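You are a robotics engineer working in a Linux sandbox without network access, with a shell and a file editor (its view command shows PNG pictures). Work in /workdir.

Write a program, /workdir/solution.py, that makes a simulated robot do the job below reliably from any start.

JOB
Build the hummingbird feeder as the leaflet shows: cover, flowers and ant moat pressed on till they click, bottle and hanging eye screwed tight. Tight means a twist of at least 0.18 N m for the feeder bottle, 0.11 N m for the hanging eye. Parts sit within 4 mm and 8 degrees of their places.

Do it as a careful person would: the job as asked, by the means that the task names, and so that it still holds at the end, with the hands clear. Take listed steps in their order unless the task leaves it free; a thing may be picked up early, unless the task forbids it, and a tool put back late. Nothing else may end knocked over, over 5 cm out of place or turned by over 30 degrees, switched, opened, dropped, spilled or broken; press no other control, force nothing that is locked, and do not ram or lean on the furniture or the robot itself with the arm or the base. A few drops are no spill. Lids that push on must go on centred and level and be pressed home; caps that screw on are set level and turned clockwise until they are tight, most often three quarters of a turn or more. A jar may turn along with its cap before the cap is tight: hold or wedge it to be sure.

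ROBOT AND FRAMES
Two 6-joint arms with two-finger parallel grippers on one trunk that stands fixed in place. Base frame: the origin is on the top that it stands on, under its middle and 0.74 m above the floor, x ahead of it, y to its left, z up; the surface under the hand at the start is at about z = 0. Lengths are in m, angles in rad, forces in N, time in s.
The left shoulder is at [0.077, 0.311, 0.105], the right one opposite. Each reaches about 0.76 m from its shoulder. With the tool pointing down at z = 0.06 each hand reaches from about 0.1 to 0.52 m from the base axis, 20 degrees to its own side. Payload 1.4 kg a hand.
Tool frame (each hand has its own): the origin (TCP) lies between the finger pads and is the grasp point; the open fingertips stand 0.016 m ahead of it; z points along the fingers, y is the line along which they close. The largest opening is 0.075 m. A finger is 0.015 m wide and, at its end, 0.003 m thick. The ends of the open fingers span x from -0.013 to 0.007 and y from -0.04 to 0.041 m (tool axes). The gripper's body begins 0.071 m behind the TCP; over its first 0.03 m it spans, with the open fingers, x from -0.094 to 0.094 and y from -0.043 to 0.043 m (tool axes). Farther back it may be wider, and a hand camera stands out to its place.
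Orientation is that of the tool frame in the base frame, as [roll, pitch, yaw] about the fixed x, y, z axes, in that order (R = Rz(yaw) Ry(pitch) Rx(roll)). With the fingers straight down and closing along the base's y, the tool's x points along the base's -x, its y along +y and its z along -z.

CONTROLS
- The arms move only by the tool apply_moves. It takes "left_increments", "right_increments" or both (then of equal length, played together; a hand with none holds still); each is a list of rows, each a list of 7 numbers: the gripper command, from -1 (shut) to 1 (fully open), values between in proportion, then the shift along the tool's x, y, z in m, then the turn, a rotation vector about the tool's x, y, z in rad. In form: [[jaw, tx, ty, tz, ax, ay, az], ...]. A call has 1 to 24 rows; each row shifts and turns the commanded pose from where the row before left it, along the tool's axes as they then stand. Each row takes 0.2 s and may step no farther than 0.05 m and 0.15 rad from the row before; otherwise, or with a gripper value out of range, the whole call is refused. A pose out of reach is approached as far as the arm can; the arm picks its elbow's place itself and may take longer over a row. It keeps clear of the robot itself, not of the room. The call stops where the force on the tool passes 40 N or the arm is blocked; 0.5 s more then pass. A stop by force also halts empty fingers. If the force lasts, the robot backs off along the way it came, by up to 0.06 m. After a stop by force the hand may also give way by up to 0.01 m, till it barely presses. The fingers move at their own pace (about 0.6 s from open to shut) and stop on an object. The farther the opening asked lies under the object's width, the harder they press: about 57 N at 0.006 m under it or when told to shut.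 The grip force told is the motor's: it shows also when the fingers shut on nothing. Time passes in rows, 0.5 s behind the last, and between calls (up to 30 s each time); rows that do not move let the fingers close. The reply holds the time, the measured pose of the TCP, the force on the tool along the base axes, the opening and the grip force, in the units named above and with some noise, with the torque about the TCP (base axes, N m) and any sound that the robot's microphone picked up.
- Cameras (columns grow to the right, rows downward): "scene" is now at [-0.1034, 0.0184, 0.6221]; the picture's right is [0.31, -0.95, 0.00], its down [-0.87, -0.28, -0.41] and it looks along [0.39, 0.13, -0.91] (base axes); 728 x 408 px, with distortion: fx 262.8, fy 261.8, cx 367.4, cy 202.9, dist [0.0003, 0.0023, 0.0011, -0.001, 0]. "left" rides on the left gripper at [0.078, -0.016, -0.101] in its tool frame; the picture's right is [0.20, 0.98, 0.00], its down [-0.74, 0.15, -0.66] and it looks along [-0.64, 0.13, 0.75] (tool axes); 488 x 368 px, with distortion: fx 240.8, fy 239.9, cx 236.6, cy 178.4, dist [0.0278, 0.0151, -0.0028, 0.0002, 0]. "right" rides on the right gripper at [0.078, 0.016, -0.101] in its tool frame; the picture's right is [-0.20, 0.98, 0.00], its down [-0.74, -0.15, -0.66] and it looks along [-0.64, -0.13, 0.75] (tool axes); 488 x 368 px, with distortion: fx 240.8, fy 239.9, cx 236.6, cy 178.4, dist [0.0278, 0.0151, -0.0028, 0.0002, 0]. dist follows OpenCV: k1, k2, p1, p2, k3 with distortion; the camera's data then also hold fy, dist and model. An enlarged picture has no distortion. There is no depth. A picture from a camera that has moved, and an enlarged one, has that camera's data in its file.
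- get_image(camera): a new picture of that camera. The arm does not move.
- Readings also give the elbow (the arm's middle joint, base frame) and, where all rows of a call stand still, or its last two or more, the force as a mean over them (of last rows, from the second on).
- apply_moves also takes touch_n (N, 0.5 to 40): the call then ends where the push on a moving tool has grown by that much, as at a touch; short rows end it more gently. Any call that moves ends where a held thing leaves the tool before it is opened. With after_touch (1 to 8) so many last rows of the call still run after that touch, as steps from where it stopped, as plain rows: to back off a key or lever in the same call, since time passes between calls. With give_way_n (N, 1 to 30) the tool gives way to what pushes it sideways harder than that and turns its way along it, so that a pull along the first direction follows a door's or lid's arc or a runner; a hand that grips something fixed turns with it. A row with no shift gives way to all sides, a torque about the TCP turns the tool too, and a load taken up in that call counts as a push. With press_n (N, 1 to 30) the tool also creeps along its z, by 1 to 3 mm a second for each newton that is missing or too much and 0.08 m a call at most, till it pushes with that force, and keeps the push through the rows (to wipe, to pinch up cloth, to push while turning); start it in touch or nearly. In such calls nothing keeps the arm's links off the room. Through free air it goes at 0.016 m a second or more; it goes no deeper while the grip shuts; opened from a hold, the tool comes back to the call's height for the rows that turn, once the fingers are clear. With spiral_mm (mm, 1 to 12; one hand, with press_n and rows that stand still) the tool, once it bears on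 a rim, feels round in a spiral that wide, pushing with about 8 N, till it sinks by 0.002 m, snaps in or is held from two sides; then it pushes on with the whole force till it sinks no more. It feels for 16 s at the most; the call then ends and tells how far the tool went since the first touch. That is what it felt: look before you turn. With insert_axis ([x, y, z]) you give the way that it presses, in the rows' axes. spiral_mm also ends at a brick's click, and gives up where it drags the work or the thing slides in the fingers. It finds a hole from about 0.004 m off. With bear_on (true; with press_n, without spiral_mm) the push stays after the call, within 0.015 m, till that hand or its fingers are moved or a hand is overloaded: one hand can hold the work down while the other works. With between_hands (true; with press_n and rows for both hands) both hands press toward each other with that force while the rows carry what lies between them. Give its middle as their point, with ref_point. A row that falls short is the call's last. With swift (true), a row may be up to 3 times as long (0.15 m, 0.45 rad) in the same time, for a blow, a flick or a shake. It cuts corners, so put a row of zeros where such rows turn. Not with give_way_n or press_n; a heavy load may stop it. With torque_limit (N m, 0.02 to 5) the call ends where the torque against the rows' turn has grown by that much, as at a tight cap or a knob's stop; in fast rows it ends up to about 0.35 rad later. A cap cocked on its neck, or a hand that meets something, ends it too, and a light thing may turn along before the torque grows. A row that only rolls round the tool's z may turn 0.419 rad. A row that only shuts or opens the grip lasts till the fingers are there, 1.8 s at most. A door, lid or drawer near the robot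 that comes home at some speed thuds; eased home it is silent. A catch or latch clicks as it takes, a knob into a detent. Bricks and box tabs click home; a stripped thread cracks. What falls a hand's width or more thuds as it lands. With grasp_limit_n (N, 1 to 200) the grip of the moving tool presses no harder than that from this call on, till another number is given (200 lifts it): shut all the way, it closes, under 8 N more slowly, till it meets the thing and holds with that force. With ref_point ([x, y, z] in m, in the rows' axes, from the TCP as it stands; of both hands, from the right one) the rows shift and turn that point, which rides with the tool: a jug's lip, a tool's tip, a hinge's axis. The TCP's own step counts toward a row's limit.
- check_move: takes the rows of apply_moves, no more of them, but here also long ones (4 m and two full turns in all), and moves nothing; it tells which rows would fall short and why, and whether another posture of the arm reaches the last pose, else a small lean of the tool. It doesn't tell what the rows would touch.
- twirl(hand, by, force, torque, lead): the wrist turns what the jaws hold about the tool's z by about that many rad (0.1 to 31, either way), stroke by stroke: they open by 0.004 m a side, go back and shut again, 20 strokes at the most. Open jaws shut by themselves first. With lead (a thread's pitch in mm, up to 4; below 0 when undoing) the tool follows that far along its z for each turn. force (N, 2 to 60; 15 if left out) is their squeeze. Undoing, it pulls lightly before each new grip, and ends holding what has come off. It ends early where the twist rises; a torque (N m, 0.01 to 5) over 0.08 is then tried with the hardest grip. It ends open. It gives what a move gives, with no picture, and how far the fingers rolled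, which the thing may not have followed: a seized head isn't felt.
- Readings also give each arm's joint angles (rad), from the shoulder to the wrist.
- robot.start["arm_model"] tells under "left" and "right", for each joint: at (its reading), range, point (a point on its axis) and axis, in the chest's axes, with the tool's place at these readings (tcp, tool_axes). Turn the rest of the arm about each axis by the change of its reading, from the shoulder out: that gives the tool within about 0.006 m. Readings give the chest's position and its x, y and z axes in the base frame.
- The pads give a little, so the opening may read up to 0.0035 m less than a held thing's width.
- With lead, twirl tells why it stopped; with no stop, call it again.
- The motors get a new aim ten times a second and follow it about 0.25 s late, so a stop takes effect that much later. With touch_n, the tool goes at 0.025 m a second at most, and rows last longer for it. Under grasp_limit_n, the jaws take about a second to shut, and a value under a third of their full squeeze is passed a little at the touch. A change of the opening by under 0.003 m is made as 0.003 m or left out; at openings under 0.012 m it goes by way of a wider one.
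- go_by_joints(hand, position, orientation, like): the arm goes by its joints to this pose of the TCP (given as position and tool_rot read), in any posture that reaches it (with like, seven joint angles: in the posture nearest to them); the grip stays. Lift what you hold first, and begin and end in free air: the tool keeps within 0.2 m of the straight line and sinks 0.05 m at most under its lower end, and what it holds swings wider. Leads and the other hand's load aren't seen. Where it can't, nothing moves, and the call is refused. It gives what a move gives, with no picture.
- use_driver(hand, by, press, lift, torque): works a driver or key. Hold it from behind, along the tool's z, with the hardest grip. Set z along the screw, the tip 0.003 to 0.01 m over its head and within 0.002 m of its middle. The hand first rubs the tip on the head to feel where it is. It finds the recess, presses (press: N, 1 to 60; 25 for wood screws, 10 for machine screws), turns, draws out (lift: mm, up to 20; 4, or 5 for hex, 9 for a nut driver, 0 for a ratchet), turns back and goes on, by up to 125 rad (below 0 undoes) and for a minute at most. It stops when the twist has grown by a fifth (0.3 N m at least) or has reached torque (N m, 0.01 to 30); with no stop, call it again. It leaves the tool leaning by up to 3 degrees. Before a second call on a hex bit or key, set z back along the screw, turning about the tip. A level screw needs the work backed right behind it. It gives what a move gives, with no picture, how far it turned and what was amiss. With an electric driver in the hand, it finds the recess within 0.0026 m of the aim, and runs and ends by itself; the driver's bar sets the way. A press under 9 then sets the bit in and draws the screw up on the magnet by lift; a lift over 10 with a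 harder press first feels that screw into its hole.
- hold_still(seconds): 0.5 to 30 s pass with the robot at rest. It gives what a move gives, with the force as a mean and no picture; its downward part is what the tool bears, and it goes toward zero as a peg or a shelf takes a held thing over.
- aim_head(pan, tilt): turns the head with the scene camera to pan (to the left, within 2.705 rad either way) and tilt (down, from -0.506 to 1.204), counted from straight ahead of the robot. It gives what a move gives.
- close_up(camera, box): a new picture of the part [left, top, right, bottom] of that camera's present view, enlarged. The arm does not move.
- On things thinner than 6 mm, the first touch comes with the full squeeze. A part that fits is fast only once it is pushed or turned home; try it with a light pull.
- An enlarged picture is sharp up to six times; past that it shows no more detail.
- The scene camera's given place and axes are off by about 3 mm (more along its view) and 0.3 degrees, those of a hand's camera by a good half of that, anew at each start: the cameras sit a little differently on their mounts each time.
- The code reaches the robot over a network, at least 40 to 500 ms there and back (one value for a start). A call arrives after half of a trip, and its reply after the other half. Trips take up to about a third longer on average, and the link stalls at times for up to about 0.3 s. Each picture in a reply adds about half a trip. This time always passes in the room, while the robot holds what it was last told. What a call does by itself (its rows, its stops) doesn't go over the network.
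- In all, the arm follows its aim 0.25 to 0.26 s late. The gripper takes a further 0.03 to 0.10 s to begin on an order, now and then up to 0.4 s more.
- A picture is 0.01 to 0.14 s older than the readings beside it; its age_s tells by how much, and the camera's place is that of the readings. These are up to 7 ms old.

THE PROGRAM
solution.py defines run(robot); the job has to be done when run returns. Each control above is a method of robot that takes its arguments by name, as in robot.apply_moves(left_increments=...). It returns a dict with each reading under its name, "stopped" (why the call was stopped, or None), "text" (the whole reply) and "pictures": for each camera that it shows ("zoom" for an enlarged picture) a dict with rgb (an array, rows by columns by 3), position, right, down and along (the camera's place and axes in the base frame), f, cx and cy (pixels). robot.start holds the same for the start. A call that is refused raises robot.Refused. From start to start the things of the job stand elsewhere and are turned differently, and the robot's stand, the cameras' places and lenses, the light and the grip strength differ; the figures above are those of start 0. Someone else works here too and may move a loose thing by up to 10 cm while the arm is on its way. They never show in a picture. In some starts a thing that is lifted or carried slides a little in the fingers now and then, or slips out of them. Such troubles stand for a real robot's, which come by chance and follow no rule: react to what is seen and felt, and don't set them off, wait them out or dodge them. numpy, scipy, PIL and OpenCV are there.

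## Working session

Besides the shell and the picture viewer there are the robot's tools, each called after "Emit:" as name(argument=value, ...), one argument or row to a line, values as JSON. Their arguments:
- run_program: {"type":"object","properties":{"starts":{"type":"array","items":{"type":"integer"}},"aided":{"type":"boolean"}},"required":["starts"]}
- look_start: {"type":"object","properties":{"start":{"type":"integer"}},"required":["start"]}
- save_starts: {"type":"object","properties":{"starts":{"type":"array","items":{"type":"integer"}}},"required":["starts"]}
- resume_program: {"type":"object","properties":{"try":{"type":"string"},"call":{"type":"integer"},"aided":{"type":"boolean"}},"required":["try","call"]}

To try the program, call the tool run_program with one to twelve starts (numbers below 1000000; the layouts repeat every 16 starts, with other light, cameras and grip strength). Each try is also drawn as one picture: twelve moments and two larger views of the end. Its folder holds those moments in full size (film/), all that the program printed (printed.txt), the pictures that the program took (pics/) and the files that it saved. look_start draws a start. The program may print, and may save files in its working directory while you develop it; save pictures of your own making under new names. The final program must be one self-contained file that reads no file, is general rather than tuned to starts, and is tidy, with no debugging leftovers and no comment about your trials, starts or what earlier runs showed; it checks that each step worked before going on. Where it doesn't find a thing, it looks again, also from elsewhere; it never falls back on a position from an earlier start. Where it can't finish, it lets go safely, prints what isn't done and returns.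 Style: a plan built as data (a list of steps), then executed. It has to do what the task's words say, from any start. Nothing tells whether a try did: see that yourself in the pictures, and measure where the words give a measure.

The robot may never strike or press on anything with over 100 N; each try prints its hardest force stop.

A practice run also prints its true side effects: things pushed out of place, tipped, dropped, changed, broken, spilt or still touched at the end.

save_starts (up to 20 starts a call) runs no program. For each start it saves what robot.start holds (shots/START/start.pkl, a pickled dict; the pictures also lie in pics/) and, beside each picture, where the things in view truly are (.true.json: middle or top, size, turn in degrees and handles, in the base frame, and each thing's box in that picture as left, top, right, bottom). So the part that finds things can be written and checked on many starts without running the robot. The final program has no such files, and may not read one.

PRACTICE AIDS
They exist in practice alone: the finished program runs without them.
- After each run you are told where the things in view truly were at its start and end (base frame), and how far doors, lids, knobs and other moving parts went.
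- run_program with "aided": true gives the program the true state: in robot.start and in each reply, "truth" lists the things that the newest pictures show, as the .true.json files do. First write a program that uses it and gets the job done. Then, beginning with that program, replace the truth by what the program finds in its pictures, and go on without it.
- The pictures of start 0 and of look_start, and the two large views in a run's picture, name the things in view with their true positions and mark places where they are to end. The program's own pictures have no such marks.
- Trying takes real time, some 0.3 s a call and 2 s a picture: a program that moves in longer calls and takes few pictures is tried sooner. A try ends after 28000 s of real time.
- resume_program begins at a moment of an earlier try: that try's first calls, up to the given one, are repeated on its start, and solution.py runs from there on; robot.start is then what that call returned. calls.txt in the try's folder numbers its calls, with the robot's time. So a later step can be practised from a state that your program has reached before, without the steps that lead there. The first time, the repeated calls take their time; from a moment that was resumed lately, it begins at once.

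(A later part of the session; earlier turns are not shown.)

```bash
cd /workdir && ls && ls src dev tmp | head -120 && wc -l src/*.py && cat solution.py && cat tmp/sol_full.py
```

```text
dev
mont.py
pics
runs
shots
solution.py
src
start0
tmp
dev:
__pycache__
ba.py
build.py
data.py
dev.py
drops.py
ed.py
kin0.py
lag.py
lg.sh
models0.py
rig0.py
shapefit.py
steps.py
tr.py
viz.py
why.py

src:
__pycache__
a_geometry.py
b_parts.py
c_vision.py
d_belief.py
e_arm.py
f_sight.py
g_motion.py
h_setup.py
i_hands.py
j_fit.py
k_screw.py
l_plan.py

tmp:
a.png
a.py
arm_12.pkl
arm_t5.pkl
b.png
b.py
built.py
built_034.py
c.png
c.py
cp.txt
d.png
d.py
e.py
e1.py
em.py
em0.pkl
em2.py
em3.py
lf.py
lf2.py
lf3.py
lf4.py
lf5.py
m.png
o0.png
o016.png
o017.png
o018.png
o1.png
o1.txt
o2.png
o2.txt
o3.png
obottle0.png
obottle1.png
obottle2.png
oeye0.png
oeye1.png
oeye2.png
p1.py
pr.pkl
pr.py
pr2.py
pr3.py
r1.py
rg.py
rg2.py
sol_full.py
sol_ring.py
src_031
src_033
src_034
sup.py
sup0.pkl
sup1.pkl
sup2.py
t.py
t2.py
top.txt
v1.py
   266 src/a_geometry.py
   190 src/b_parts.py
   196 src/c_vision.py
   153 src/d_belief.py
   227 src/e_arm.py
   226 src/f_sight.py
   198 src/g_motion.py
   120 src/h_setup.py
   281 src/i_hands.py
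   162 src/j_fit.py
   105 src/k_screw.py
   269 src/l_plan.py
  2393 total
import sys;sys.path.insert(0,'/workdir/dev')
from dev import *
from l_plan import *
DEV.maxfails=2
def run(robot):
    n=int(os.getcwd().split('start')[-1].split('_')[0]) if 'start' in os.getcwd() else 0
    print(os.getcwd())
    w=DEV.resume(Assembly,DEV.begin(robot),open('/workdir/tmp/cp.txt').read().strip())
    ring=w.all('ring')[0];seat=Seat(w.all('cover')[0],PLAN[4].places[0])
    w.look_into(w.arms[0],ring,seat);DEV.say(seat.offset(ring)[:3]/MM,lean(ring.pose)/DEG)
    w.carry_out(PLAN[4]);DEV.say(seat.offset(ring)[:3]/MM,lean(ring.pose)/DEG)
import sys;sys.path.insert(0,'/workdir/dev')
from dev import *
from l_plan import *
DEV.maxfails=4
```

```bash
cd /workdir && cp -r src tmp/src_042 && cat src/a_geometry.py src/b_parts.py
```

```text
import itertools
from contextlib import suppress
from dataclasses import dataclass, field
from functools import lru_cache

import cv2
import numpy as np
from scipy.optimize import least_squares
from scipy.spatial import ConvexHull
from scipy.spatial.transform import Rotation

MM = 0.001
DEG = np.pi / 180
UP = np.array([0.0, 0.0, 1.0])


# --------------------------------------------------------------------------------------
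# Rigid motions
# --------------------------------------------------------------------------------------

def rot(vector):
    return cv2.Rodrigues(np.asarray(vector, float))[0]


def rotvec(matrix):
    return Rotation.from_matrix(matrix[:3, :3]).as_rotvec()


def pose(place=(0, 0, 0), turn=None):
    T = np.eye(4)
    T[:3, 3] = place
    if turn is not None:
        T[:3, :3] = turn[:3, :3] if np.ndim(turn) == 2 else rot(turn)
    return T


def spin(angle):
    return pose(turn=[0, 0, angle])


def inv(T):
    return pose(-T[:3, :3].T @ T[:3, 3], T[:3, :3].T)


def apply(T, points):
    return np.asarray(points, float) @ T[:3, :3].T + T[:3, 3]


def nudge(T, step):
    """T shifted by step[:3] and turned about its own origin by step[3:], in its parent's axes."""
    return pose(T[:3, 3] + step[:3], rot(step[3:]) @ T[:3, :3])


def gap(A, B):
    """The step for which nudge(A, step) is B."""
    return np.r_[B[:3, 3] - A[:3, 3], rotvec(B[:3, :3] @ A[:3, :3].T)]


def raised(T, height):
    return pose(UP * height) @ T


def skew(v):
    return np.array([[0, -v[2], v[1]], [v[2], 0, -v[0]], [-v[1], v[0], 0.0]])


def norm(v):
    return np.linalg.norm(v, axis=-1)


def unit(v):
    v = np.asarray(v, float)
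    return v / np.maximum(norm(v), 1e-12)[..., None]


def wrap(angle, period=2 * np.pi):
    return (angle + period / 2) % period - period / 2


def heading(T):
    return np.arctan2(T[1, 0] - T[0, 1], T[0, 0] + T[1, 1])


def lean(T):
    return np.arccos(np.clip(T[2, 2], -1, 1))


def around(count, phase=0.0):
    a = phase + 2 * np.pi * np.arange(count) / count
    return np.c_[np.cos(a), np.sin(a), np.zeros(count)]


def grid(reach, step):
    ticks = np.arange(-round(reach / step), round(reach / step) + 1) * step
    return np.array(list(itertools.product(ticks, ticks, [0.0])))


def line_to(A, B, step):
    """Poses along the straight way from A to B, at most a step (m) apart."""
    whole = gap(A, B)
    count = int(max(norm(whole[:3]), 0.2 * norm(whole[3:])) / step) + 1
    return np.array([nudge(A, whole * (k + 1) / count) for k in range(count)])


# --------------------------------------------------------------------------------------
# Shapes: the edges that a thing shows, and the solids that hide edges behind them
# --------------------------------------------------------------------------------------

class Shape:
    """Built in millimetres, used in metres. An edge sample is a point, its tangent, the normals
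    of the two faces that meet there, the radius of its rounding, whether it is a crease and
    whether it has the shape's colour."""

    def __init__(self, colour=None, spacing=1.0):
        self.colour = colour
        self.spacing = spacing
        self.edges = np.zeros((0, 15))
        self.lathes = []
        self.triangles = np.zeros((0, 3, 3))

    def _add(self, frame, points, tangent, first, second, rounding, crease):
        R = frame[:3, :3]
        columns = [apply(frame, points) * MM]
        columns += [np.broadcast_to(v, points.shape) @ R.T for v in (tangent, first, second)]
        columns += [np.full((len(points), 1), float(v)) for v in (rounding * MM, crease, bool(self.colour))]
        self.edges = np.vstack([self.edges, np.hstack(columns)])
        low, high = self.edges[:, :3].min(0), self.edges[:, :3].max(0)
        self.centre = (low + high) / 2
        self.plain = self.edges[:, 14].all()
        self.radius = (norm(self.edges[:, :3] - self.centre) + self.edges[:, 12]).max()

    def line(self, a, b, first, second, rounding=0.0, crease=True, frame=np.eye(4)):
        a, b = np.asarray(a, float), np.asarray(b, float)
        count = int(norm(b - a) / self.spacing + 0.713)
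        if count:
            along = (np.arange(count)[:, None] + 0.5) / count
            self._add(frame, a + along * (b - a), unit(b - a), first, second, rounding, crease)
        return self

    def circle(self, radius, z, first=(0, 1), second=(0, 1), crease=True, frame=np.eye(4)):
        out = around(int(2 * np.pi * radius / self.spacing) + 6)
        self._add(frame, out * radius + UP * z, np.cross(UP, out), out * first[0] + UP * first[1],
                  out * second[0] + UP * second[1], 0, crease)
        return self

    def lathe(self, profile, opaque=True, frame=np.eye(4)):
        """A solid of revolution; the (radius, z) profile runs anticlockwise."""
        corners = np.array(profile, float)
        ends = np.roll(corners, -1, 0)
        normals = unit((ends - corners)[:, ::-1] * [1, -1])
        out, before, after = around(120), around(120, -np.pi / 120), around(120, np.pi / 120)
        for i, (a, b, n) in enumerate(zip(corners, ends, normals)):
            if a[0] > 0:
                self.circle(*a, normals[i - 1], n, normals[i - 1] @ n < 0.85, frame)
            count = int(abs(b[1] - a[1]) / self.spacing + 0.213)
            for k in range(count if a[0] + b[0] > 0 else 0):
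                r, z = a + (b - a) * (k + 0.5) / count
                self._add(frame, out * r + UP * z, UP * n[0] - out * n[1],
                          before * n[0] + UP * n[1], after * n[0] + UP * n[1], 0, False)
        if opaque:
            self.lathes.append((np.linalg.inv(pose(frame[:3, 3] * MM, frame)), corners * MM, ends * MM))
        return self

    def loft(self, rings, rounding=0.0, frame=np.eye(4), opaque=True, creased=True):
        """A solid through anticlockwise rings of corners, lowest first, grown by its rounding."""
        rings = np.array(rings, float)
        creased = creased and not rounding
        for k, (low, high) in enumerate(zip(rings, rings[1:])):
            normals = unit(np.cross(np.roll(low, -1, 0) - low, high - low))
            for i, n in enumerate(normals):
                j = (i + 1) % len(low)
                if k == 0:
                    self.line(low[i], low[j], n, -UP, rounding, creased, frame)
                if k == len(rings) - 2:
                    self.line(high[i], high[j], n, UP, rounding, creased, frame)
                crease = creased and normals[i - 1] @ n < 0.5
                self.line(low[i], high[i], normals[i - 1], n, rounding, crease, frame)
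            if opaque:
                self.hull(np.vstack([low, high]), frame)
        return self

    def prism(self, outline, bottom, top, rounding=0.0, frame=np.eye(4), opaque=True):
        return self.loft([[(x, y, z) for x, y in outline] for z in (bottom, top)], rounding, frame, opaque)

    def rod(self, a, b, radius, across):
        """A round bar; across is any direction square to it."""
        sides = around(4)[:, :2] @ [across, unit(np.cross(np.subtract(b, a), across))]
        for i in range(4):
            self.line(a, b, sides[i - 1], sides[i], radius, False)
        corners = around(8)[:, :2] @ sides[:2] * radius * 0.97
        return self.hull(np.vstack([corners + a, corners + b])) if radius > 1 else self

    def box(self, x, y, z, rounding=0.0, frame=np.eye(4)):
        (x0, x1), (y0, y1), (z0, z1) = [(min(v) + rounding, max(v) - rounding) for v in (x, y, z)]
        self.prism([(x0, y0), (x1, y0), (x1, y1), (x0, y1)], z0, z1, rounding, frame, opaque=False)
        return self.block(*[(min(v) + 0.3 * rounding, max(v) - 0.3 * rounding) for v in (x, y, z)], frame)

    def block(self, x, y, z, frame=np.eye(4)):
        return self.hull(list(itertools.product(x, y, z)), frame)

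    def hull(self, points, frame=np.eye(4)):
        """A convex solid that hides things but has no edges of its own."""
        points = apply(frame, points) * MM
        self.triangles = np.vstack([self.triangles, points[ConvexHull(points).simplices]])
        return self

    def outline(self, eye, rows=None):
        """The edges that face an eye: their rows, points, tangents, outward directions and
        whether they lie on the silhouette. A face seen at a grazing angle mirrors its
        surroundings, so its edges are left out."""
        e = self.edges
        sight = unit(eye - e[:, :3])
        facing1, facing2 = (e[:, 6:9] * sight).sum(1), (e[:, 9:12] * sight).sum(1)
        limb = (facing1 > 0) != (facing2 > 0)
        if rows is None:
            mirrors = (np.maximum(facing1, facing2) < 0.22) & ((e[:, 6:9] * e[:, 9:12]).sum(1) < 0.5)
            rows = np.flatnonzero((limb | (e[:, 13] > 0) & (facing1 > 0)) & ~(mirrors & (e[:, 12] < 2 * MM)))
        e, limb = e[rows], limb[rows]
        out = unit(e[:, 6:9] + e[:, 9:12])
        side = unit(np.cross(e[:, 3:6], sight[rows]))
        side *= np.sign((side * out).sum(1))[:, None]
        out = np.where(limb[:, None], side, out)
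        return rows, e[:, :3] + out * e[:, 12:13], e[:, 3:6], out, limb

    def hides(self, eye, points):
        """Whether the solids lie between the eye and each point."""
        hidden = np.zeros(len(points), bool)
        ray = points - eye
        reach = np.clip(ray @ (self.centre - eye) / (ray * ray).sum(1), 0, 1)
        near = np.flatnonzero(norm(eye + ray * reach[:, None] - self.centre) < self.radius + 2 * MM)
        if not len(near):
            return hidden
        with np.errstate(divide="ignore", invalid="ignore"):
            for frame, a, b in self.lathes:
                hidden[near] |= self._meets_lathe(apply(frame, eye), ray[near] @ frame[:3, :3].T, a, b)
            if len(self.triangles):
                hidden[near] |= self._meets_triangles(eye, ray[near])
        return hidden

    @staticmethod
    def _meets_lathe(eye, ray, starts, ends):
        dd, de, ee = (ray[:, :2] ** 2).sum(1), ray[:, :2] @ eye[:2], eye[:2] @ eye[:2]
        met = np.zeros(len(ray), bool)
        for (r0, z0), (r1, z1) in zip(starts, ends):
            if abs(z1 - z0) < 1e-5:
                t = (z0 - eye[2]) / ray[:, 2]
                rr = ee + 2 * t * de + t * t * dd
                met |= (t > 0) & (t < 1) & ((rr - r0 * r0) * (rr - r1 * r1) < 0)
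            elif r0 + r1 > 0:
                slope = (r1 - r0) / (z1 - z0)
                u, v = r0 + slope * (eye[2] - z0), slope * ray[:, 2]
                a, b = dd - v * v, de - u * v
                root = np.sqrt(b * b - a * (ee - u * u))
                for t in ((-b - root) / a, (-b + root) / a):
                    z = eye[2] + t * ray[:, 2]
                    met |= (t > 0) & (t < 1) & ((z - z0) * (z - z1) < 0)
        return met

    def _meets_triangles(self, eye, ray):
        a = self.triangles[:, 0]
        e1, e2, s = self.triangles[:, 1] - a, self.triangles[:, 2] - a, eye - a
        n = np.cross(e1, e2)
        det = -ray @ n.T
        u, v, t = ray @ np.cross(e2, s).T / det, ray @ np.cross(s, e1).T / det, (s * n).sum(1) / det
        return ((u >= 0) & (v >= 0) & (u + v <= 1) & (t > 0) & (t < 1)).any(1)

from a_geometry import *  # BUILD


# --------------------------------------------------------------------------------------
# The feeder's parts and the gripper (millimetres; a part's origin is the middle of its lower mating end)
# --------------------------------------------------------------------------------------

FINGERTIP = 16 * MM
WIDEST = 75 * MM
DOWN = pose(turn=np.diag([-1.0, 1.0, -1.0]))
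FINGER_SECTIONS = [(-60, -66, 7.6, 3.5, 28), (-41.3, -53, 7.3, 2.2, 19.2),  # z, x from, to, y from, to
                   (-12.1, -29, 6.6, 0.4, 7.4), (16, -5.95, 5.95, 0, 2.6)]


@lru_cache(maxsize=16)
def gripper_shape(opening):
    shape = Shape()
    for side in (1, -1):
        rings = []
        for z, x0, x1, inner, outer in FINGER_SECTIONS:
            y0, y1 = sorted(side * (opening / MM / 2 + y) for y in (inner, outer))
            rings.append([(x0, y0, z), (x1, y0, z), (x1, y1, z), (x0, y1, z)])
        shape.loft(rings, creased=False)
    shape.box((-95, 10), (-60, 60), (-110, -63))
    shape.edges = shape.edges[shape.edges[:, 2] > -38 * MM]
    return shape


def dish_shape():
    shape = Shape("red", 1.2).lathe([(0, 0.9), (58, 0.9), (58, 28), (55.8, 28), (55, 27.2), (55, 4),
                                     (8.95, 4), (8.95, 16), (6.95, 18), (0, 18)])
    half = np.array([(55, -12.4), (69.8, -12.4), (69.8, -3.4), (66.2, -3.4), (66.2, -7.4), (59.2, -7.4)])
    for frame in (spin(k * np.pi / 2) for k in range(4)):
        shape.box((55, 78), (-12.35, 12.35), (0, 11.75), frame=frame)
        shape.prism(np.vstack([half, half[::-1] * [1, -1]]), 11.75, 24.85, frame=frame, opaque=False)
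        for side in (np.array([1, 1]), np.array([-1, -1])):
            shape.block((55, 69.8), side * (7.4, 12.4), (0, 24.85), frame)
            shape.block((66.2, 69.8), side * (3.4, 12.4), (0, 24.85), frame)
            shape.block((57, 79), side * (12, 28), (-1, 8), frame)
    return shape


def valve_shape():
    return Shape(None, 0.8).lathe([(9.35, 0), (27, 0), (27, 3.9), (14, 3.9), (14, 18), (10.1, 18), (9.35, 17.2)])


def perch_shape():
    shape = Shape("green", 0.7).box((29.1, 35.9), (-22, 22), (0, 9.8), 1.7)
    return shape.box((0, 31.5), (-2.7, 2.7), (0, 9.7), 0.1).box((-2.9, 2.9), (-6.95, 6.95), (0, 9.8), 0.6)


def cover_shape():
    shape = Shape("red").lathe([(8.7, 6), (51, 6), (51, 0), (54.5, 0), (54.5, 6), (66.5, 6), (66.5, 10), (21, 10),
                                (21, 28.05), (16.25, 28.05), (15.2, 26.7), (15.2, 10.7), (8.7, 10.7)])
    for port in around(4, np.pi / 4) * 42:
        shape.circle(5.1, 10, frame=pose(port))
    return shape


def flower_shape():
    petals = around(48)[:, :2] * (13.6 + 1.76 * around(8)[np.arange(48) % 8, :1])
    shape = Shape("yellow", 0.7).lathe([(0, 0), (4.5, 0), (4.95, 0.5), (4.95, 7.35), (8, 7.35), (8, 16.45), (0, 16.45)])
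    shape.prism(petals, 16.45, 18.5, opaque=False)
    for k in range(0, 24, 8):
        shape.hull([(*petals[k + i], z) for i in (-4, -2, 0, 2, 4, 20, 22, 24, 26, 28) for z in (16.45, 18.5)])
    return shape


def ring_shape(squash=np.eye(4)):
    return Shape("black", 0.6).lathe([(9, 0), (14.5, 0), (14.5, 4), (9, 4)], frame=squash)


def bottle_shape():
    shape = Shape().lathe([(0, 0), (14.7, 0), (14.2, 21.7), (27.65, 36.7), (27.95, 42), (27.95, 87.5), (25.8, 92.4),
                           (13.25, 98.4), (5.75, 98.4), (5.75, 108.5), (4.75, 109.2), (0, 109.2)])
    shape.edges[norm(shape.edges[:, :2]) > 17 * MM, 13] = 0
    shape.colour = "red"
    for z, side in itertools.product((49, 65, 81), (1, -1)):
        shape.circle(28.1, z + 0.75 * side, (1, 0.02 * side), (-1, 0.02 * side), crease=False)
    return shape


def moat_shape():
    return Shape("green", 0.8).lathe([(6.3, 0), (12.95, 0), (12.95, 12), (22.9, 12), (22.9, 15), (25, 15), (25, 32),
                                      (22.2, 32), (22.2, 15), (9, 15), (9, 33), (5, 33), (4.25, 32.2), (4.25, 20),
                                      (0, 20), (0, 12), (6.3, 12)])


def eye_shape():
    shape = Shape("gold", 0.7).lathe([(0, 0), (3.1, 0), (4, 0.9), (4, 10), (8, 10), (8, 14.05), (0, 14.05)])
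    loop = around(12)[:, [0, 2, 1]] * 13.07 + UP * 27.95
    for a, b in zip(loop, np.roll(loop, -1, 0)):
        shape.rod(a, b, 2.8, np.array([0.0, 1.0, 0.0]))
    return shape


NO_WAY = 1e3  # the cost of what cannot be done
BOARD_TOP = 14 * MM
BOARD = Shape(spacing=20).box((-60, 60), (-60, 60), (0, BOARD_TOP / MM - 0.3))
LEAFLET = Shape(spacing=8).box((-210, 210), (0, 305), (-1, 0), frame=pose(turn=[60 * DEG, 0, 0]))


@dataclass
class Grip:
    """A way to hold a part: the middle of the contact, the width there, how far the fingertips
    reach past it, the lowest that they may go, the hand's headings in the part's frame, and
    how ill it suits the fitting of the part."""
    middle: tuple
    width: float
    depth: float
    lowest: float
    headings: tuple = (0.0,)
    handicap: float = 0.0

    def hand(self, turn, slant):
        """The hand's pose in the part's frame; a slant points the fingers away from the camera."""
        depth = self.depth if abs(slant) < 2 else 2
        dip = self.middle[2] - depth * np.cos(slant) - 6 * abs(np.sin(slant))
        middle = (np.array(self.middle) + UP * max(0.0, self.lowest - dip)) * MM
        return pose(middle) @ spin(turn) @ DOWN @ pose(turn=[0, -slant, 0]) @ pose(UP * (depth * MM - FINGERTIP))


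@dataclass
class Kind:
    """folds: its rotational symmetry (0 for round). rest: its height where it is laid out.
    bulk: upright cylinders (x, y, radius, top) that enclose it. entry: how far it sinks from
    first meeting its seat. pitch: that of its thread. soft: it goes oval in a grip. leans: the
    angles (degrees) at which it may come to rest after a fall."""
    name: str
    count: int
    shape: Shape
    folds: int
    rest: float
    bulk: list
    grips: list = field(default_factory=list)
    entry: float = 0.0
    pitch: float = 0.0
    soft: bool = False
    leans: tuple = ()

    @property
    def keyed(self):
        """Whether it matters how it is turned in its seat."""
        return bool(self.folds and not self.pitch)

    @property
    def sunk(self):
        """Whether it is laid out standing in a hole of the board."""
        return bool(self.entry) and 0 < self.rest * MM < BOARD_TOP

    def turns(self, at_seat=False):
        """The turns about its axis that make no difference."""
        count = self.folds if self.keyed or self.folds and not at_seat else 24
        return np.arange(count) * 2 * np.pi / count

    def stances(self, step, fallen):
        """The ways in which it may be turned where it rests, a step (rad) apart."""
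        period = 2 * np.pi / self.folds if self.folds else step
        stances = []
        for angle in (0, *self.leans) if fallen else (0,):
            tipped = pose(turn=[angle * DEG, 0, 0])
            rolls = np.arange(4) * period / 4 if angle % 180 and self.keyed else [0.0]
            headings = np.arange(0, (2 * np.pi if angle % 180 else period) - 1e-6, step)
            stances += [spin(turn) @ tipped @ spin(roll) for turn in headings for roll in rolls]
        return stances


KINDS = {kind.name: kind for kind in [
    Kind("dish", 1, dish_shape(), 4, 6, [(0, 0, 58, 28)] + [(x, y, 16, 25) for x, y, _ in around(4) * 58]),
    Kind("cover", 1, cover_shape(), 4, 0, [(0, 0, 66.5, 10), (0, 0, 21, 28)],
         [Grip((0, 0, 21), 41, 8, 12.5, tuple(np.arange(6) * np.pi / 12))], entry=6, leans=(15,)),
    Kind("moat", 1, moat_shape(), 0, 0, [(0, 0, 25, 33)],
         [Grip((0, 0, 24), 50, 9, 12)], entry=11.5, leans=(25, 51, 90, 155, 180)),
    Kind("valve", 1, valve_shape(), 0, 0, [(0, 0, 27, 4), (0, 0, 14, 18)],
         [Grip((0, 0, 13), 28, 7, 6)], entry=14, leans=(25,)),
    Kind("bottle", 1, bottle_shape(), 0, 4, [(0, 0, 28.5, 98), (0, 0, 6, 109)],
         [Grip((0, 0, 68), 55.5, 12, 45)], entry=15, pitch=3, leans=(90,)),
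    Kind("perch", 4, perch_shape(), 1, 0, [(0, 0, 8, 10), (17, 0, 8, 10), (32, -12, 10, 10), (32, 12, 10, 10)],
         [Grip((32.5, 13, 5), 6.8, 4, 1, (np.pi / 2,)), Grip((32.5, -13, 5), 6.8, 4, 1, (-np.pi / 2,)),
          Grip((18, 0, 5), 5.4, 4, 1, (np.pi,), NO_WAY), Grip((14, 0, 5), 5.4, 4, 1, (0.0,), NO_WAY)],
         entry=13, leans=(25,)),
    Kind("flower", 4, flower_shape(), 6, 6, [(0, 0, 15, 19)],
         [Grip((0, 0, 17.5), 28, 6, 10.5), Grip((0, 0, 17.5), 29.5, 6, 10.5, (np.pi / 6,), 4),
          Grip((0, 0, 9.5), 16, 2, 0, (0.0, np.pi / 6), NO_WAY)], entry=7.4, leans=(58, 180)),
    Kind("ring", 1, ring_shape(), 0, 21, [(0, 0, 14.5, 4)],
         [Grip((0, 0, 3), 29, 2, 2)], entry=17.5, soft=True, leans=(25, 50)),
    Kind("eye", 1, eye_shape(), 2, 4, [(0, 0, 16.5, 45)],
         [Grip((0, 0, 32), 5.7, 10, 15), Grip((0, 0, 28), 31.5, 5.5, 15, (np.pi / 2,), NO_WAY),
          Grip((0, 0, 28), 31.5, 2, 15, (np.pi / 2,), 5)], entry=10, pitch=1.25, leans=(95,)),
]}
```

```bash
cd /workdir && cat src/c_vision.py src/d_belief.py
```

```text
from a_geometry import *  # BUILD


# --------------------------------------------------------------------------------------
# Pictures, and fitting shapes to their edges
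# --------------------------------------------------------------------------------------

COLOURS = {
    "red": (lambda r, g, b: r - g - 0.8 * np.maximum(g - b, 0), 0.10, 0.35),
    "green": (lambda r, g, b: np.minimum(g - r, 2 * (g - b)), 0.08, 0.28),
    "yellow": (lambda r, g, b: np.minimum(g, r) - b - 0.2 * np.abs(r - g), 0.46, 0.76),
    "gold": (lambda r, g, b: 0.3 * r + 0.7 * g - b - np.maximum(np.abs(r - g - 0.25) - 0.2, 0) * 3, 0.45, 0.80),
    "black": (lambda r, g, b: -np.maximum(r, g) - 2 * np.abs(r - b), -5.3, -4.8),
}


@dataclass
class Fit:
    """A thing's pose in a camera's frame, and how well the picture bears it out."""
    pose: np.ndarray
    information: np.ndarray
    pull: np.ndarray
    support: float
    count: int

    @property
    def worth(self):
        return self.support * self.count ** 0.1


@dataclass
class Edges:
    """The edge samples in view, in the shape's frame. An outer one borders on the background."""
    rows: np.ndarray
    points: np.ndarray
    tangents: np.ndarray
    out: np.ndarray
    outer: np.ndarray


class Picture:
    """An enlarged picture, which has no distortion."""

    def __init__(self, data):
        self.rgb = np.ascontiguousarray(data["rgb"], np.uint8)
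        self.image = cv2.GaussianBlur(self.rgb.astype(np.float32), (0, 0), 0.7)
        self.height, self.width = self.rgb.shape[:2]
        self.f = float(data["f"])
        self.middle = np.array([data["cx"], data["cy"]], float) - 0.5
        self.tone = np.log(self.image + 20)
        self._maps = {}

    def colour(self, name):
        """For each pixel, how far (0 to 1) it has the named colour."""
        if name not in self._maps:
            r, g, b = self.tone.transpose(2, 0, 1)
            measure, low, high = COLOURS[name]
            self._maps[name] = np.clip((measure(r, g, b) - low) / (high - low), 0, 1).astype(np.float32)
        return self._maps[name]

    def project(self, points):
        return points[..., :2] / points[..., 2:] * self.f + self.middle

    def rays(self, pixels):
        flat = (np.asarray(pixels, float) - self.middle) / self.f
        return np.concatenate([flat, np.ones_like(flat[..., :1])], -1)

    def contains(self, pixels, margin=3):
        return ((pixels > margin) & (pixels < [self.width - 1 - margin, self.height - 1 - margin])).all(-1)

    @staticmethod
    def sample(image, pixels):
        return cv2.remap(image, np.asarray(pixels, np.float32), None, cv2.INTER_LINEAR,
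                         borderMode=cv2.BORDER_REPLICATE)

    def visible_edges(self, shape, T, blockers, apart=2.5):
        """T is the shape's pose in the camera's frame; blockers are other shapes with such poses."""
        eye = inv(T)[:3, 3]
        found = shape.outline(eye)
        points = apply(T, found[1])
        pixels = self.project(points)
        keep = np.flatnonzero((points[:, 2] > 0.02) & self.contains(pixels))
        cells = np.floor(pixels[keep] / apart) @ [1, 4096]
        keep = keep[np.unique(cells, return_index=True)[1]]
        lifted = found[1] + found[3] * 0.15 * MM
        for other, at in [(shape, T), *blockers]:
            if len(keep):
                back = inv(at)
                keep = keep[~other.hides(back[:3, 3], apply(back @ T, lifted[keep]))]
        rows, points, tangents, out, limb = [v[keep] for v in found]
        if shape.plain:
            limb[limb] = ~shape.hides(eye, eye + 3 * (lifted[keep][limb] - eye))
        return Edges(rows, points, tangents, out, limb)

    def trace(self, T, edges):
        """Pixels and outward normals of edge samples, and how each moves along its normal with T."""
        p = apply(T, edges.points)
        plane = np.cross(p, edges.tangents @ T[:3, :3].T)
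        plane *= np.where((plane * (edges.out @ T[:3, :3].T)).sum(1) < 0, -1, 1)[:, None]
        plane /= np.maximum(norm(plane[:, :2]), 1e-9)[:, None]
        shift = plane * self.f / p[:, 2:]
        return self.project(p), plane[:, :2], np.hstack([shift, np.cross(p - T[:3, 3], shift)])

    def tint(self, shape, edges, spots, step):
        """How well the colours a step inside and outside of spots suit each edge sample."""
        if not shape.colour:
            return 1.0
        inside, outside = [self.sample(self.colour(shape.colour), spots + step[:, None] * k) for k in (-1, 1)]
        beyond = np.where(edges.outer[:, None], 1 - 0.8 * outside, 0.1 + 0.9 * outside)
        return np.where(shape.edges[edges.rows, 14:] > 0, (0.1 + 0.9 * inside) * beyond, 1.0)

    def crossings(self, shape, edges, pixels, normals, reach, keep=4):
        """Offsets, strengths and tints of the clearest edges along each sample's normal."""
        steps = np.arange(-reach - 2, reach + 3)
        line = pixels[:, None] + normals[:, None] * steps[:, None]
        across = normals[:, None, ::-1] * [1, -1]
        lanes = [self.sample(self.image, line + across * k) for k in (-1.5, 0, 1.5)]
        profile = sum(lanes) / 3
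        slope = norm(profile[:, 2:] - profile[:, :-2]) / 2
        left, mid, right = slope[:, :-2], slope[:, 1:-1], slope[:, 2:]
        floor = max(1.0, 2.2 * np.percentile(slope, 15))
        strength = np.where((mid > left) & (mid >= right) & (mid > floor), mid, 0)
        strength /= strength + 1.5 * floor + 0.04 * profile[:, 2:-2].max(2)
        strength *= mid ** 2 / (mid ** 2 + 0.6 * norm(lanes[2] - lanes[0])[:, 2:-2] ** 2 + 1e-6)
        ringing = mid < 0.22 * cv2.dilate(mid, np.ones((1, 9), np.uint8))
        strength[ringing] *= 0.25
        tint = np.ones_like(strength)
        if shape.colour != "gold":  # polished brass takes on the colours around it
            tint *= self.tint(shape, edges, line[:, 2:-2], 2 * normals)
        offsets = steps[2:-2] + (right - left) / np.maximum(4 * mid - 2 * left - 2 * right, 1e-9)
        best = np.argsort(-strength * tint, 1)[:, :keep]
        return [np.take_along_axis(v, best, 1) for v in (np.where(strength > 0, offsets, 1e3), strength, tint)]

    def edge_tensor(self, blur):
        """The direction of the picture's edges at each pixel, fading where they are faint."""
        blur = 1.4 ** round(np.log(max(blur, 1.0)) / np.log(1.4))
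        if blur not in self._maps:
            tone = cv2.GaussianBlur(self.tone, (0, 0), 0.6 * blur)
            gx, gy = [cv2.Sobel(tone, cv2.CV_32F, *d, scale=blur / 8) for d in ((1, 0), (0, 1))]
            tensor = np.dstack([(gx * gx).sum(2), (gx * gy).sum(2), (gy * gy).sum(2)])
            self._maps[blur] = tensor / (tensor[..., 0] + tensor[..., 2] + 0.06 ** 2)[..., None]
        return self._maps[blur]

    def scores(self, shape, T, moves, step, blockers=()):
        """How well a shape lies on the picture's edges after each of some moves, a step (m) apart."""
        scale = self.f / max(apply(T, shape.centre)[2], 0.03)
        edges = self.visible_edges(shape, T, blockers, max(2.5, shape.radius * scale / 14))
        if len(edges.rows) < 10 or not len(moves):
            return np.zeros(len(moves))
        normals = self.trace(T, edges)[1]
        nx, ny = normals.T
        spots = self.project((apply(T, edges.points)[:, None] + moves).astype(np.float32))
        seen = np.einsum("smk,sk->sm", self.sample(self.edge_tensor(step * scale), spots),
                         np.c_[nx * nx - ny * ny, 4 * nx * ny, ny * ny - nx * nx].astype(np.float32))
        tint = self.tint(shape, edges, spots, (1 + 0.8 * step * scale) * normals)
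        return (seen.clip(-0.6) * self.contains(spots, 0) * tint).mean(0)

    def seek(self, shape, T, spread, blockers, reach):
        """The best pose within reach (m) across the view, moved as its spread makes most likely."""
        centre = apply(T, shape.centre)
        step = max(centre[2] / self.f, reach / 14)
        moves = grid(reach, step)
        score = self.scores(shape, T, moves, step, blockers) * (1 - 0.1 * (norm(moves) / reach) ** 2)
        across = np.c_[np.eye(2), -centre[:2] / centre[2]] @ np.c_[np.eye(3), -skew(centre - T[:3, 3])]
        return nudge(T, spread @ across.T @ np.linalg.solve(across @ spread @ across.T, moves[score.argmax(), :2]))

    def fit(self, shape, expected, spread, blockers=(), reach=0.0, start=None):
        """Fit a shape's pose in the camera's frame. spread is the covariance of the expected pose;
        the shape is first sought within reach (m) across the view."""
        T = expected if start is None else start
        stiffness = np.linalg.inv(spread)
        nothing = Fit(T, np.zeros((6, 6)), np.zeros(6), 0.0, 0)
        if apply(T, shape.centre)[2] < 0.03:
            return nothing
        if reach:
            T = self.seek(shape, T, spread, blockers, reach)
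        for scale in (5.0, 3.5, 2.2, 1.4, 1.0, 0.8):
            if scale in (5.0, 2.2, 1.0):
                edges = self.visible_edges(shape, T, blockers)
                if len(edges.rows) < 12:
                    return nothing
            pixels, normals, J = self.trace(T, edges)
            offsets, strength, tint = self.crossings(shape, edges, pixels, normals, int(2 * scale + 5))
            trust = min(1.0, 60 / len(J)) / (0.5 * scale) ** 2
            step, back = np.zeros(6), gap(T, expected)
            for _ in range(5):
                likely = strength * tint * np.exp(-0.5 * ((offsets - (J @ step)[:, None]) / scale) ** 2)
                share = likely / (likely.sum(1, keepdims=True) + 0.2)
                information = (J.T * share.sum(1)) @ J * trust
                pull = J.T @ (share * offsets).sum(1) * trust
                step = np.linalg.solve(information + stiffness, pull + stiffness @ back)
            T = nudge(T, step)
        met = np.abs(offsets - (J @ step)[:, None]) < 1.2
        borne_out = np.minimum(1, (met * strength * (1.5 + 2.5 * tint)).max(1))
        support = np.average(borne_out, weights=0.6 + edges.outer)
        return Fit(T, information, pull - information @ step, support, len(J))
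from b_parts import *  # BUILD
from c_vision import *  # BUILD


# --------------------------------------------------------------------------------------
# What is believed: one Kalman filter over the errors of arms and cameras and the parts' poses
# --------------------------------------------------------------------------------------

def deviations(across, up, tilt, turn):
    """Standard deviations of a pose, given in millimetres and degrees."""
    return np.array([across * MM, across * MM, up * MM, tilt * DEG, tilt * DEG, turn * DEG])


def twists(origin, axes):
    """Maps a small shift and turn about origin, in the given axes, to a twist about the base's origin."""
    return np.block([[axes, skew(origin) @ axes], [np.zeros((3, 3)), axes]])


class Belief:
    def __init__(self):
        self.mean = np.zeros(0)
        self.covariance = np.zeros((0, 0))

    def add(self, spread):
        slot = slice(len(self.mean), len(self.mean) + len(spread))
        self.mean = np.pad(self.mean, (0, len(spread)))
        self.covariance = np.pad(self.covariance, (0, len(spread)))
        self.fade(slot, 0.0, spread)
        return slot

    def fade(self, slot, kept, spread):
        """Let some quantities drift back toward zero with the given spread; kept 0 forgets them."""
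        self.mean[slot] *= kept
        self.covariance[slot] *= kept
        self.covariance[:, slot] *= kept
        self.covariance[slot, slot] += np.diag(np.square(spread)) * (1 - kept ** 2)

    def state(self):
        return self.mean.copy(), self.covariance.copy()

    def restore(self, state):
        self.mean, self.covariance = (v.copy() for v in state)


class Frame:
    """An uncertain pose that rides on a parent frame, or on the base if the parent is None."""

    def __init__(self, belief, parent, nominal, spread):
        self.belief, self.parent, self.nominal = belief, parent, nominal
        self.slot = belief.add(spread)

    @property
    def local(self):
        return nudge(self.nominal, self.belief.mean[self.slot])

    @property
    def carrier(self):
        return self.parent.pose if self.parent else np.eye(4)

    @property
    def pose(self):
        return self.carrier @ self.local

    def motion(self):
        """The frame's twist for a change in each believed quantity."""
        M = self.parent.motion() if self.parent else np.zeros((6, len(self.belief.mean)))
        M[:, self.slot] += twists(self.pose[:3, 3], self.carrier[:3, :3])
        return M

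    def seen_from(self, other):
        """Its pose in another frame, and how that changes with each believed quantity."""
        mine = self.pose
        base, moved = (other.pose, other.motion()) if other else (np.eye(4), 0)
        return inv(base) @ mine, np.linalg.solve(twists(mine[:3, 3], base[:3, :3]), self.motion() - moved)

    def spread_from(self, other):
        H = self.seen_from(other)[1]
        return H @ self.belief.covariance @ H.T

    def place(self, parent, local, spread):
        self.parent, self.nominal = parent, local
        self.belief.fade(self.slot, 0.0, spread)

    def loosen(self, spread):
        self.belief.covariance[self.slot, self.slot] += np.diag(np.square(spread))

    def attach(self, parent):
        """Ride on another frame from now on."""
        self.nominal, H = self.seen_from(parent)
        self.parent = parent
        self.belief.mean[self.slot] = 0
        self.belief.covariance[self.slot] = H @ self.belief.covariance
        self.belief.covariance[:, self.slot] = self.belief.covariance @ H.T

    def observe(self, camera, fit, noise):
        """Take in a fit of this frame's pose in a camera; returns how surprising it was."""
        belief, before = self.belief, self.belief.mean
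        for _ in range(3):
            T, H = self.seen_from(camera)
            shared = belief.covariance @ H.T
            spread = H @ shared + noise
            blend = np.linalg.inv(np.eye(6) + fit.information @ spread)
            force = blend @ (fit.information @ (gap(T, fit.pose) + H @ (belief.mean - before)) + fit.pull)
            belief.mean = before + shared @ force
        left = belief.covariance - shared @ blend @ fit.information @ shared.T
        belief.covariance = (left + left.T) / 2
        return force @ spread @ force


class Thing(Frame):
    """A part. It is loose while it rides on the base, and else held or in its seat. It is fastened
    once it has been pressed or screwed home, and fitted once that has been checked."""

    def __init__(self, belief, kind):
        super().__init__(belief, None, np.eye(4), np.ones(6))
        self.name = kind.name
        self.squashed = None
        self.home = None
        self.found = self.fastened = self.fitted = False

    @property
    def kind(self):
        return KINDS[self.name]

    @property
    def shape(self):
        return self.squashed or self.kind.shape

    @property
    def centre(self):
        return apply(self.pose, self.kind.shape.centre)

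    def bottom(self, T):
        """The height of its lowest point at a pose."""
        edges = self.kind.shape.edges
        return (apply(T, edges[:, :3])[:, 2] - edges[:, 12]).min()

    def posts(self, T=None):
        """Thin upright cylinders that reach up to its edges."""
        edges = self.kind.shape.edges
        points = apply(self.pose if T is None else T, edges[:, :3]) + UP * edges[:, 12:13]
        points = points[np.argsort(-points[:, 2])]
        points = points[np.unique(np.round(points[:, :2] / 0.005) @ [1, 4096], return_index=True)[1]]
        return np.insert(points, 2, MM, axis=1)

    def bulk(self, T=None):
        """Upright cylinders (x, y, radius, top) around it, in the base frame."""
        T = self.pose if T is None else T
        if lean(T) > 10 * DEG:
            return self.posts(T)
        bulk = np.array(self.kind.bulk) * MM
        tops = apply(T, bulk[:, [0, 1, 3]])
        return np.c_[tops[:, :2], bulk[:, 2], tops[:, 2]]
```

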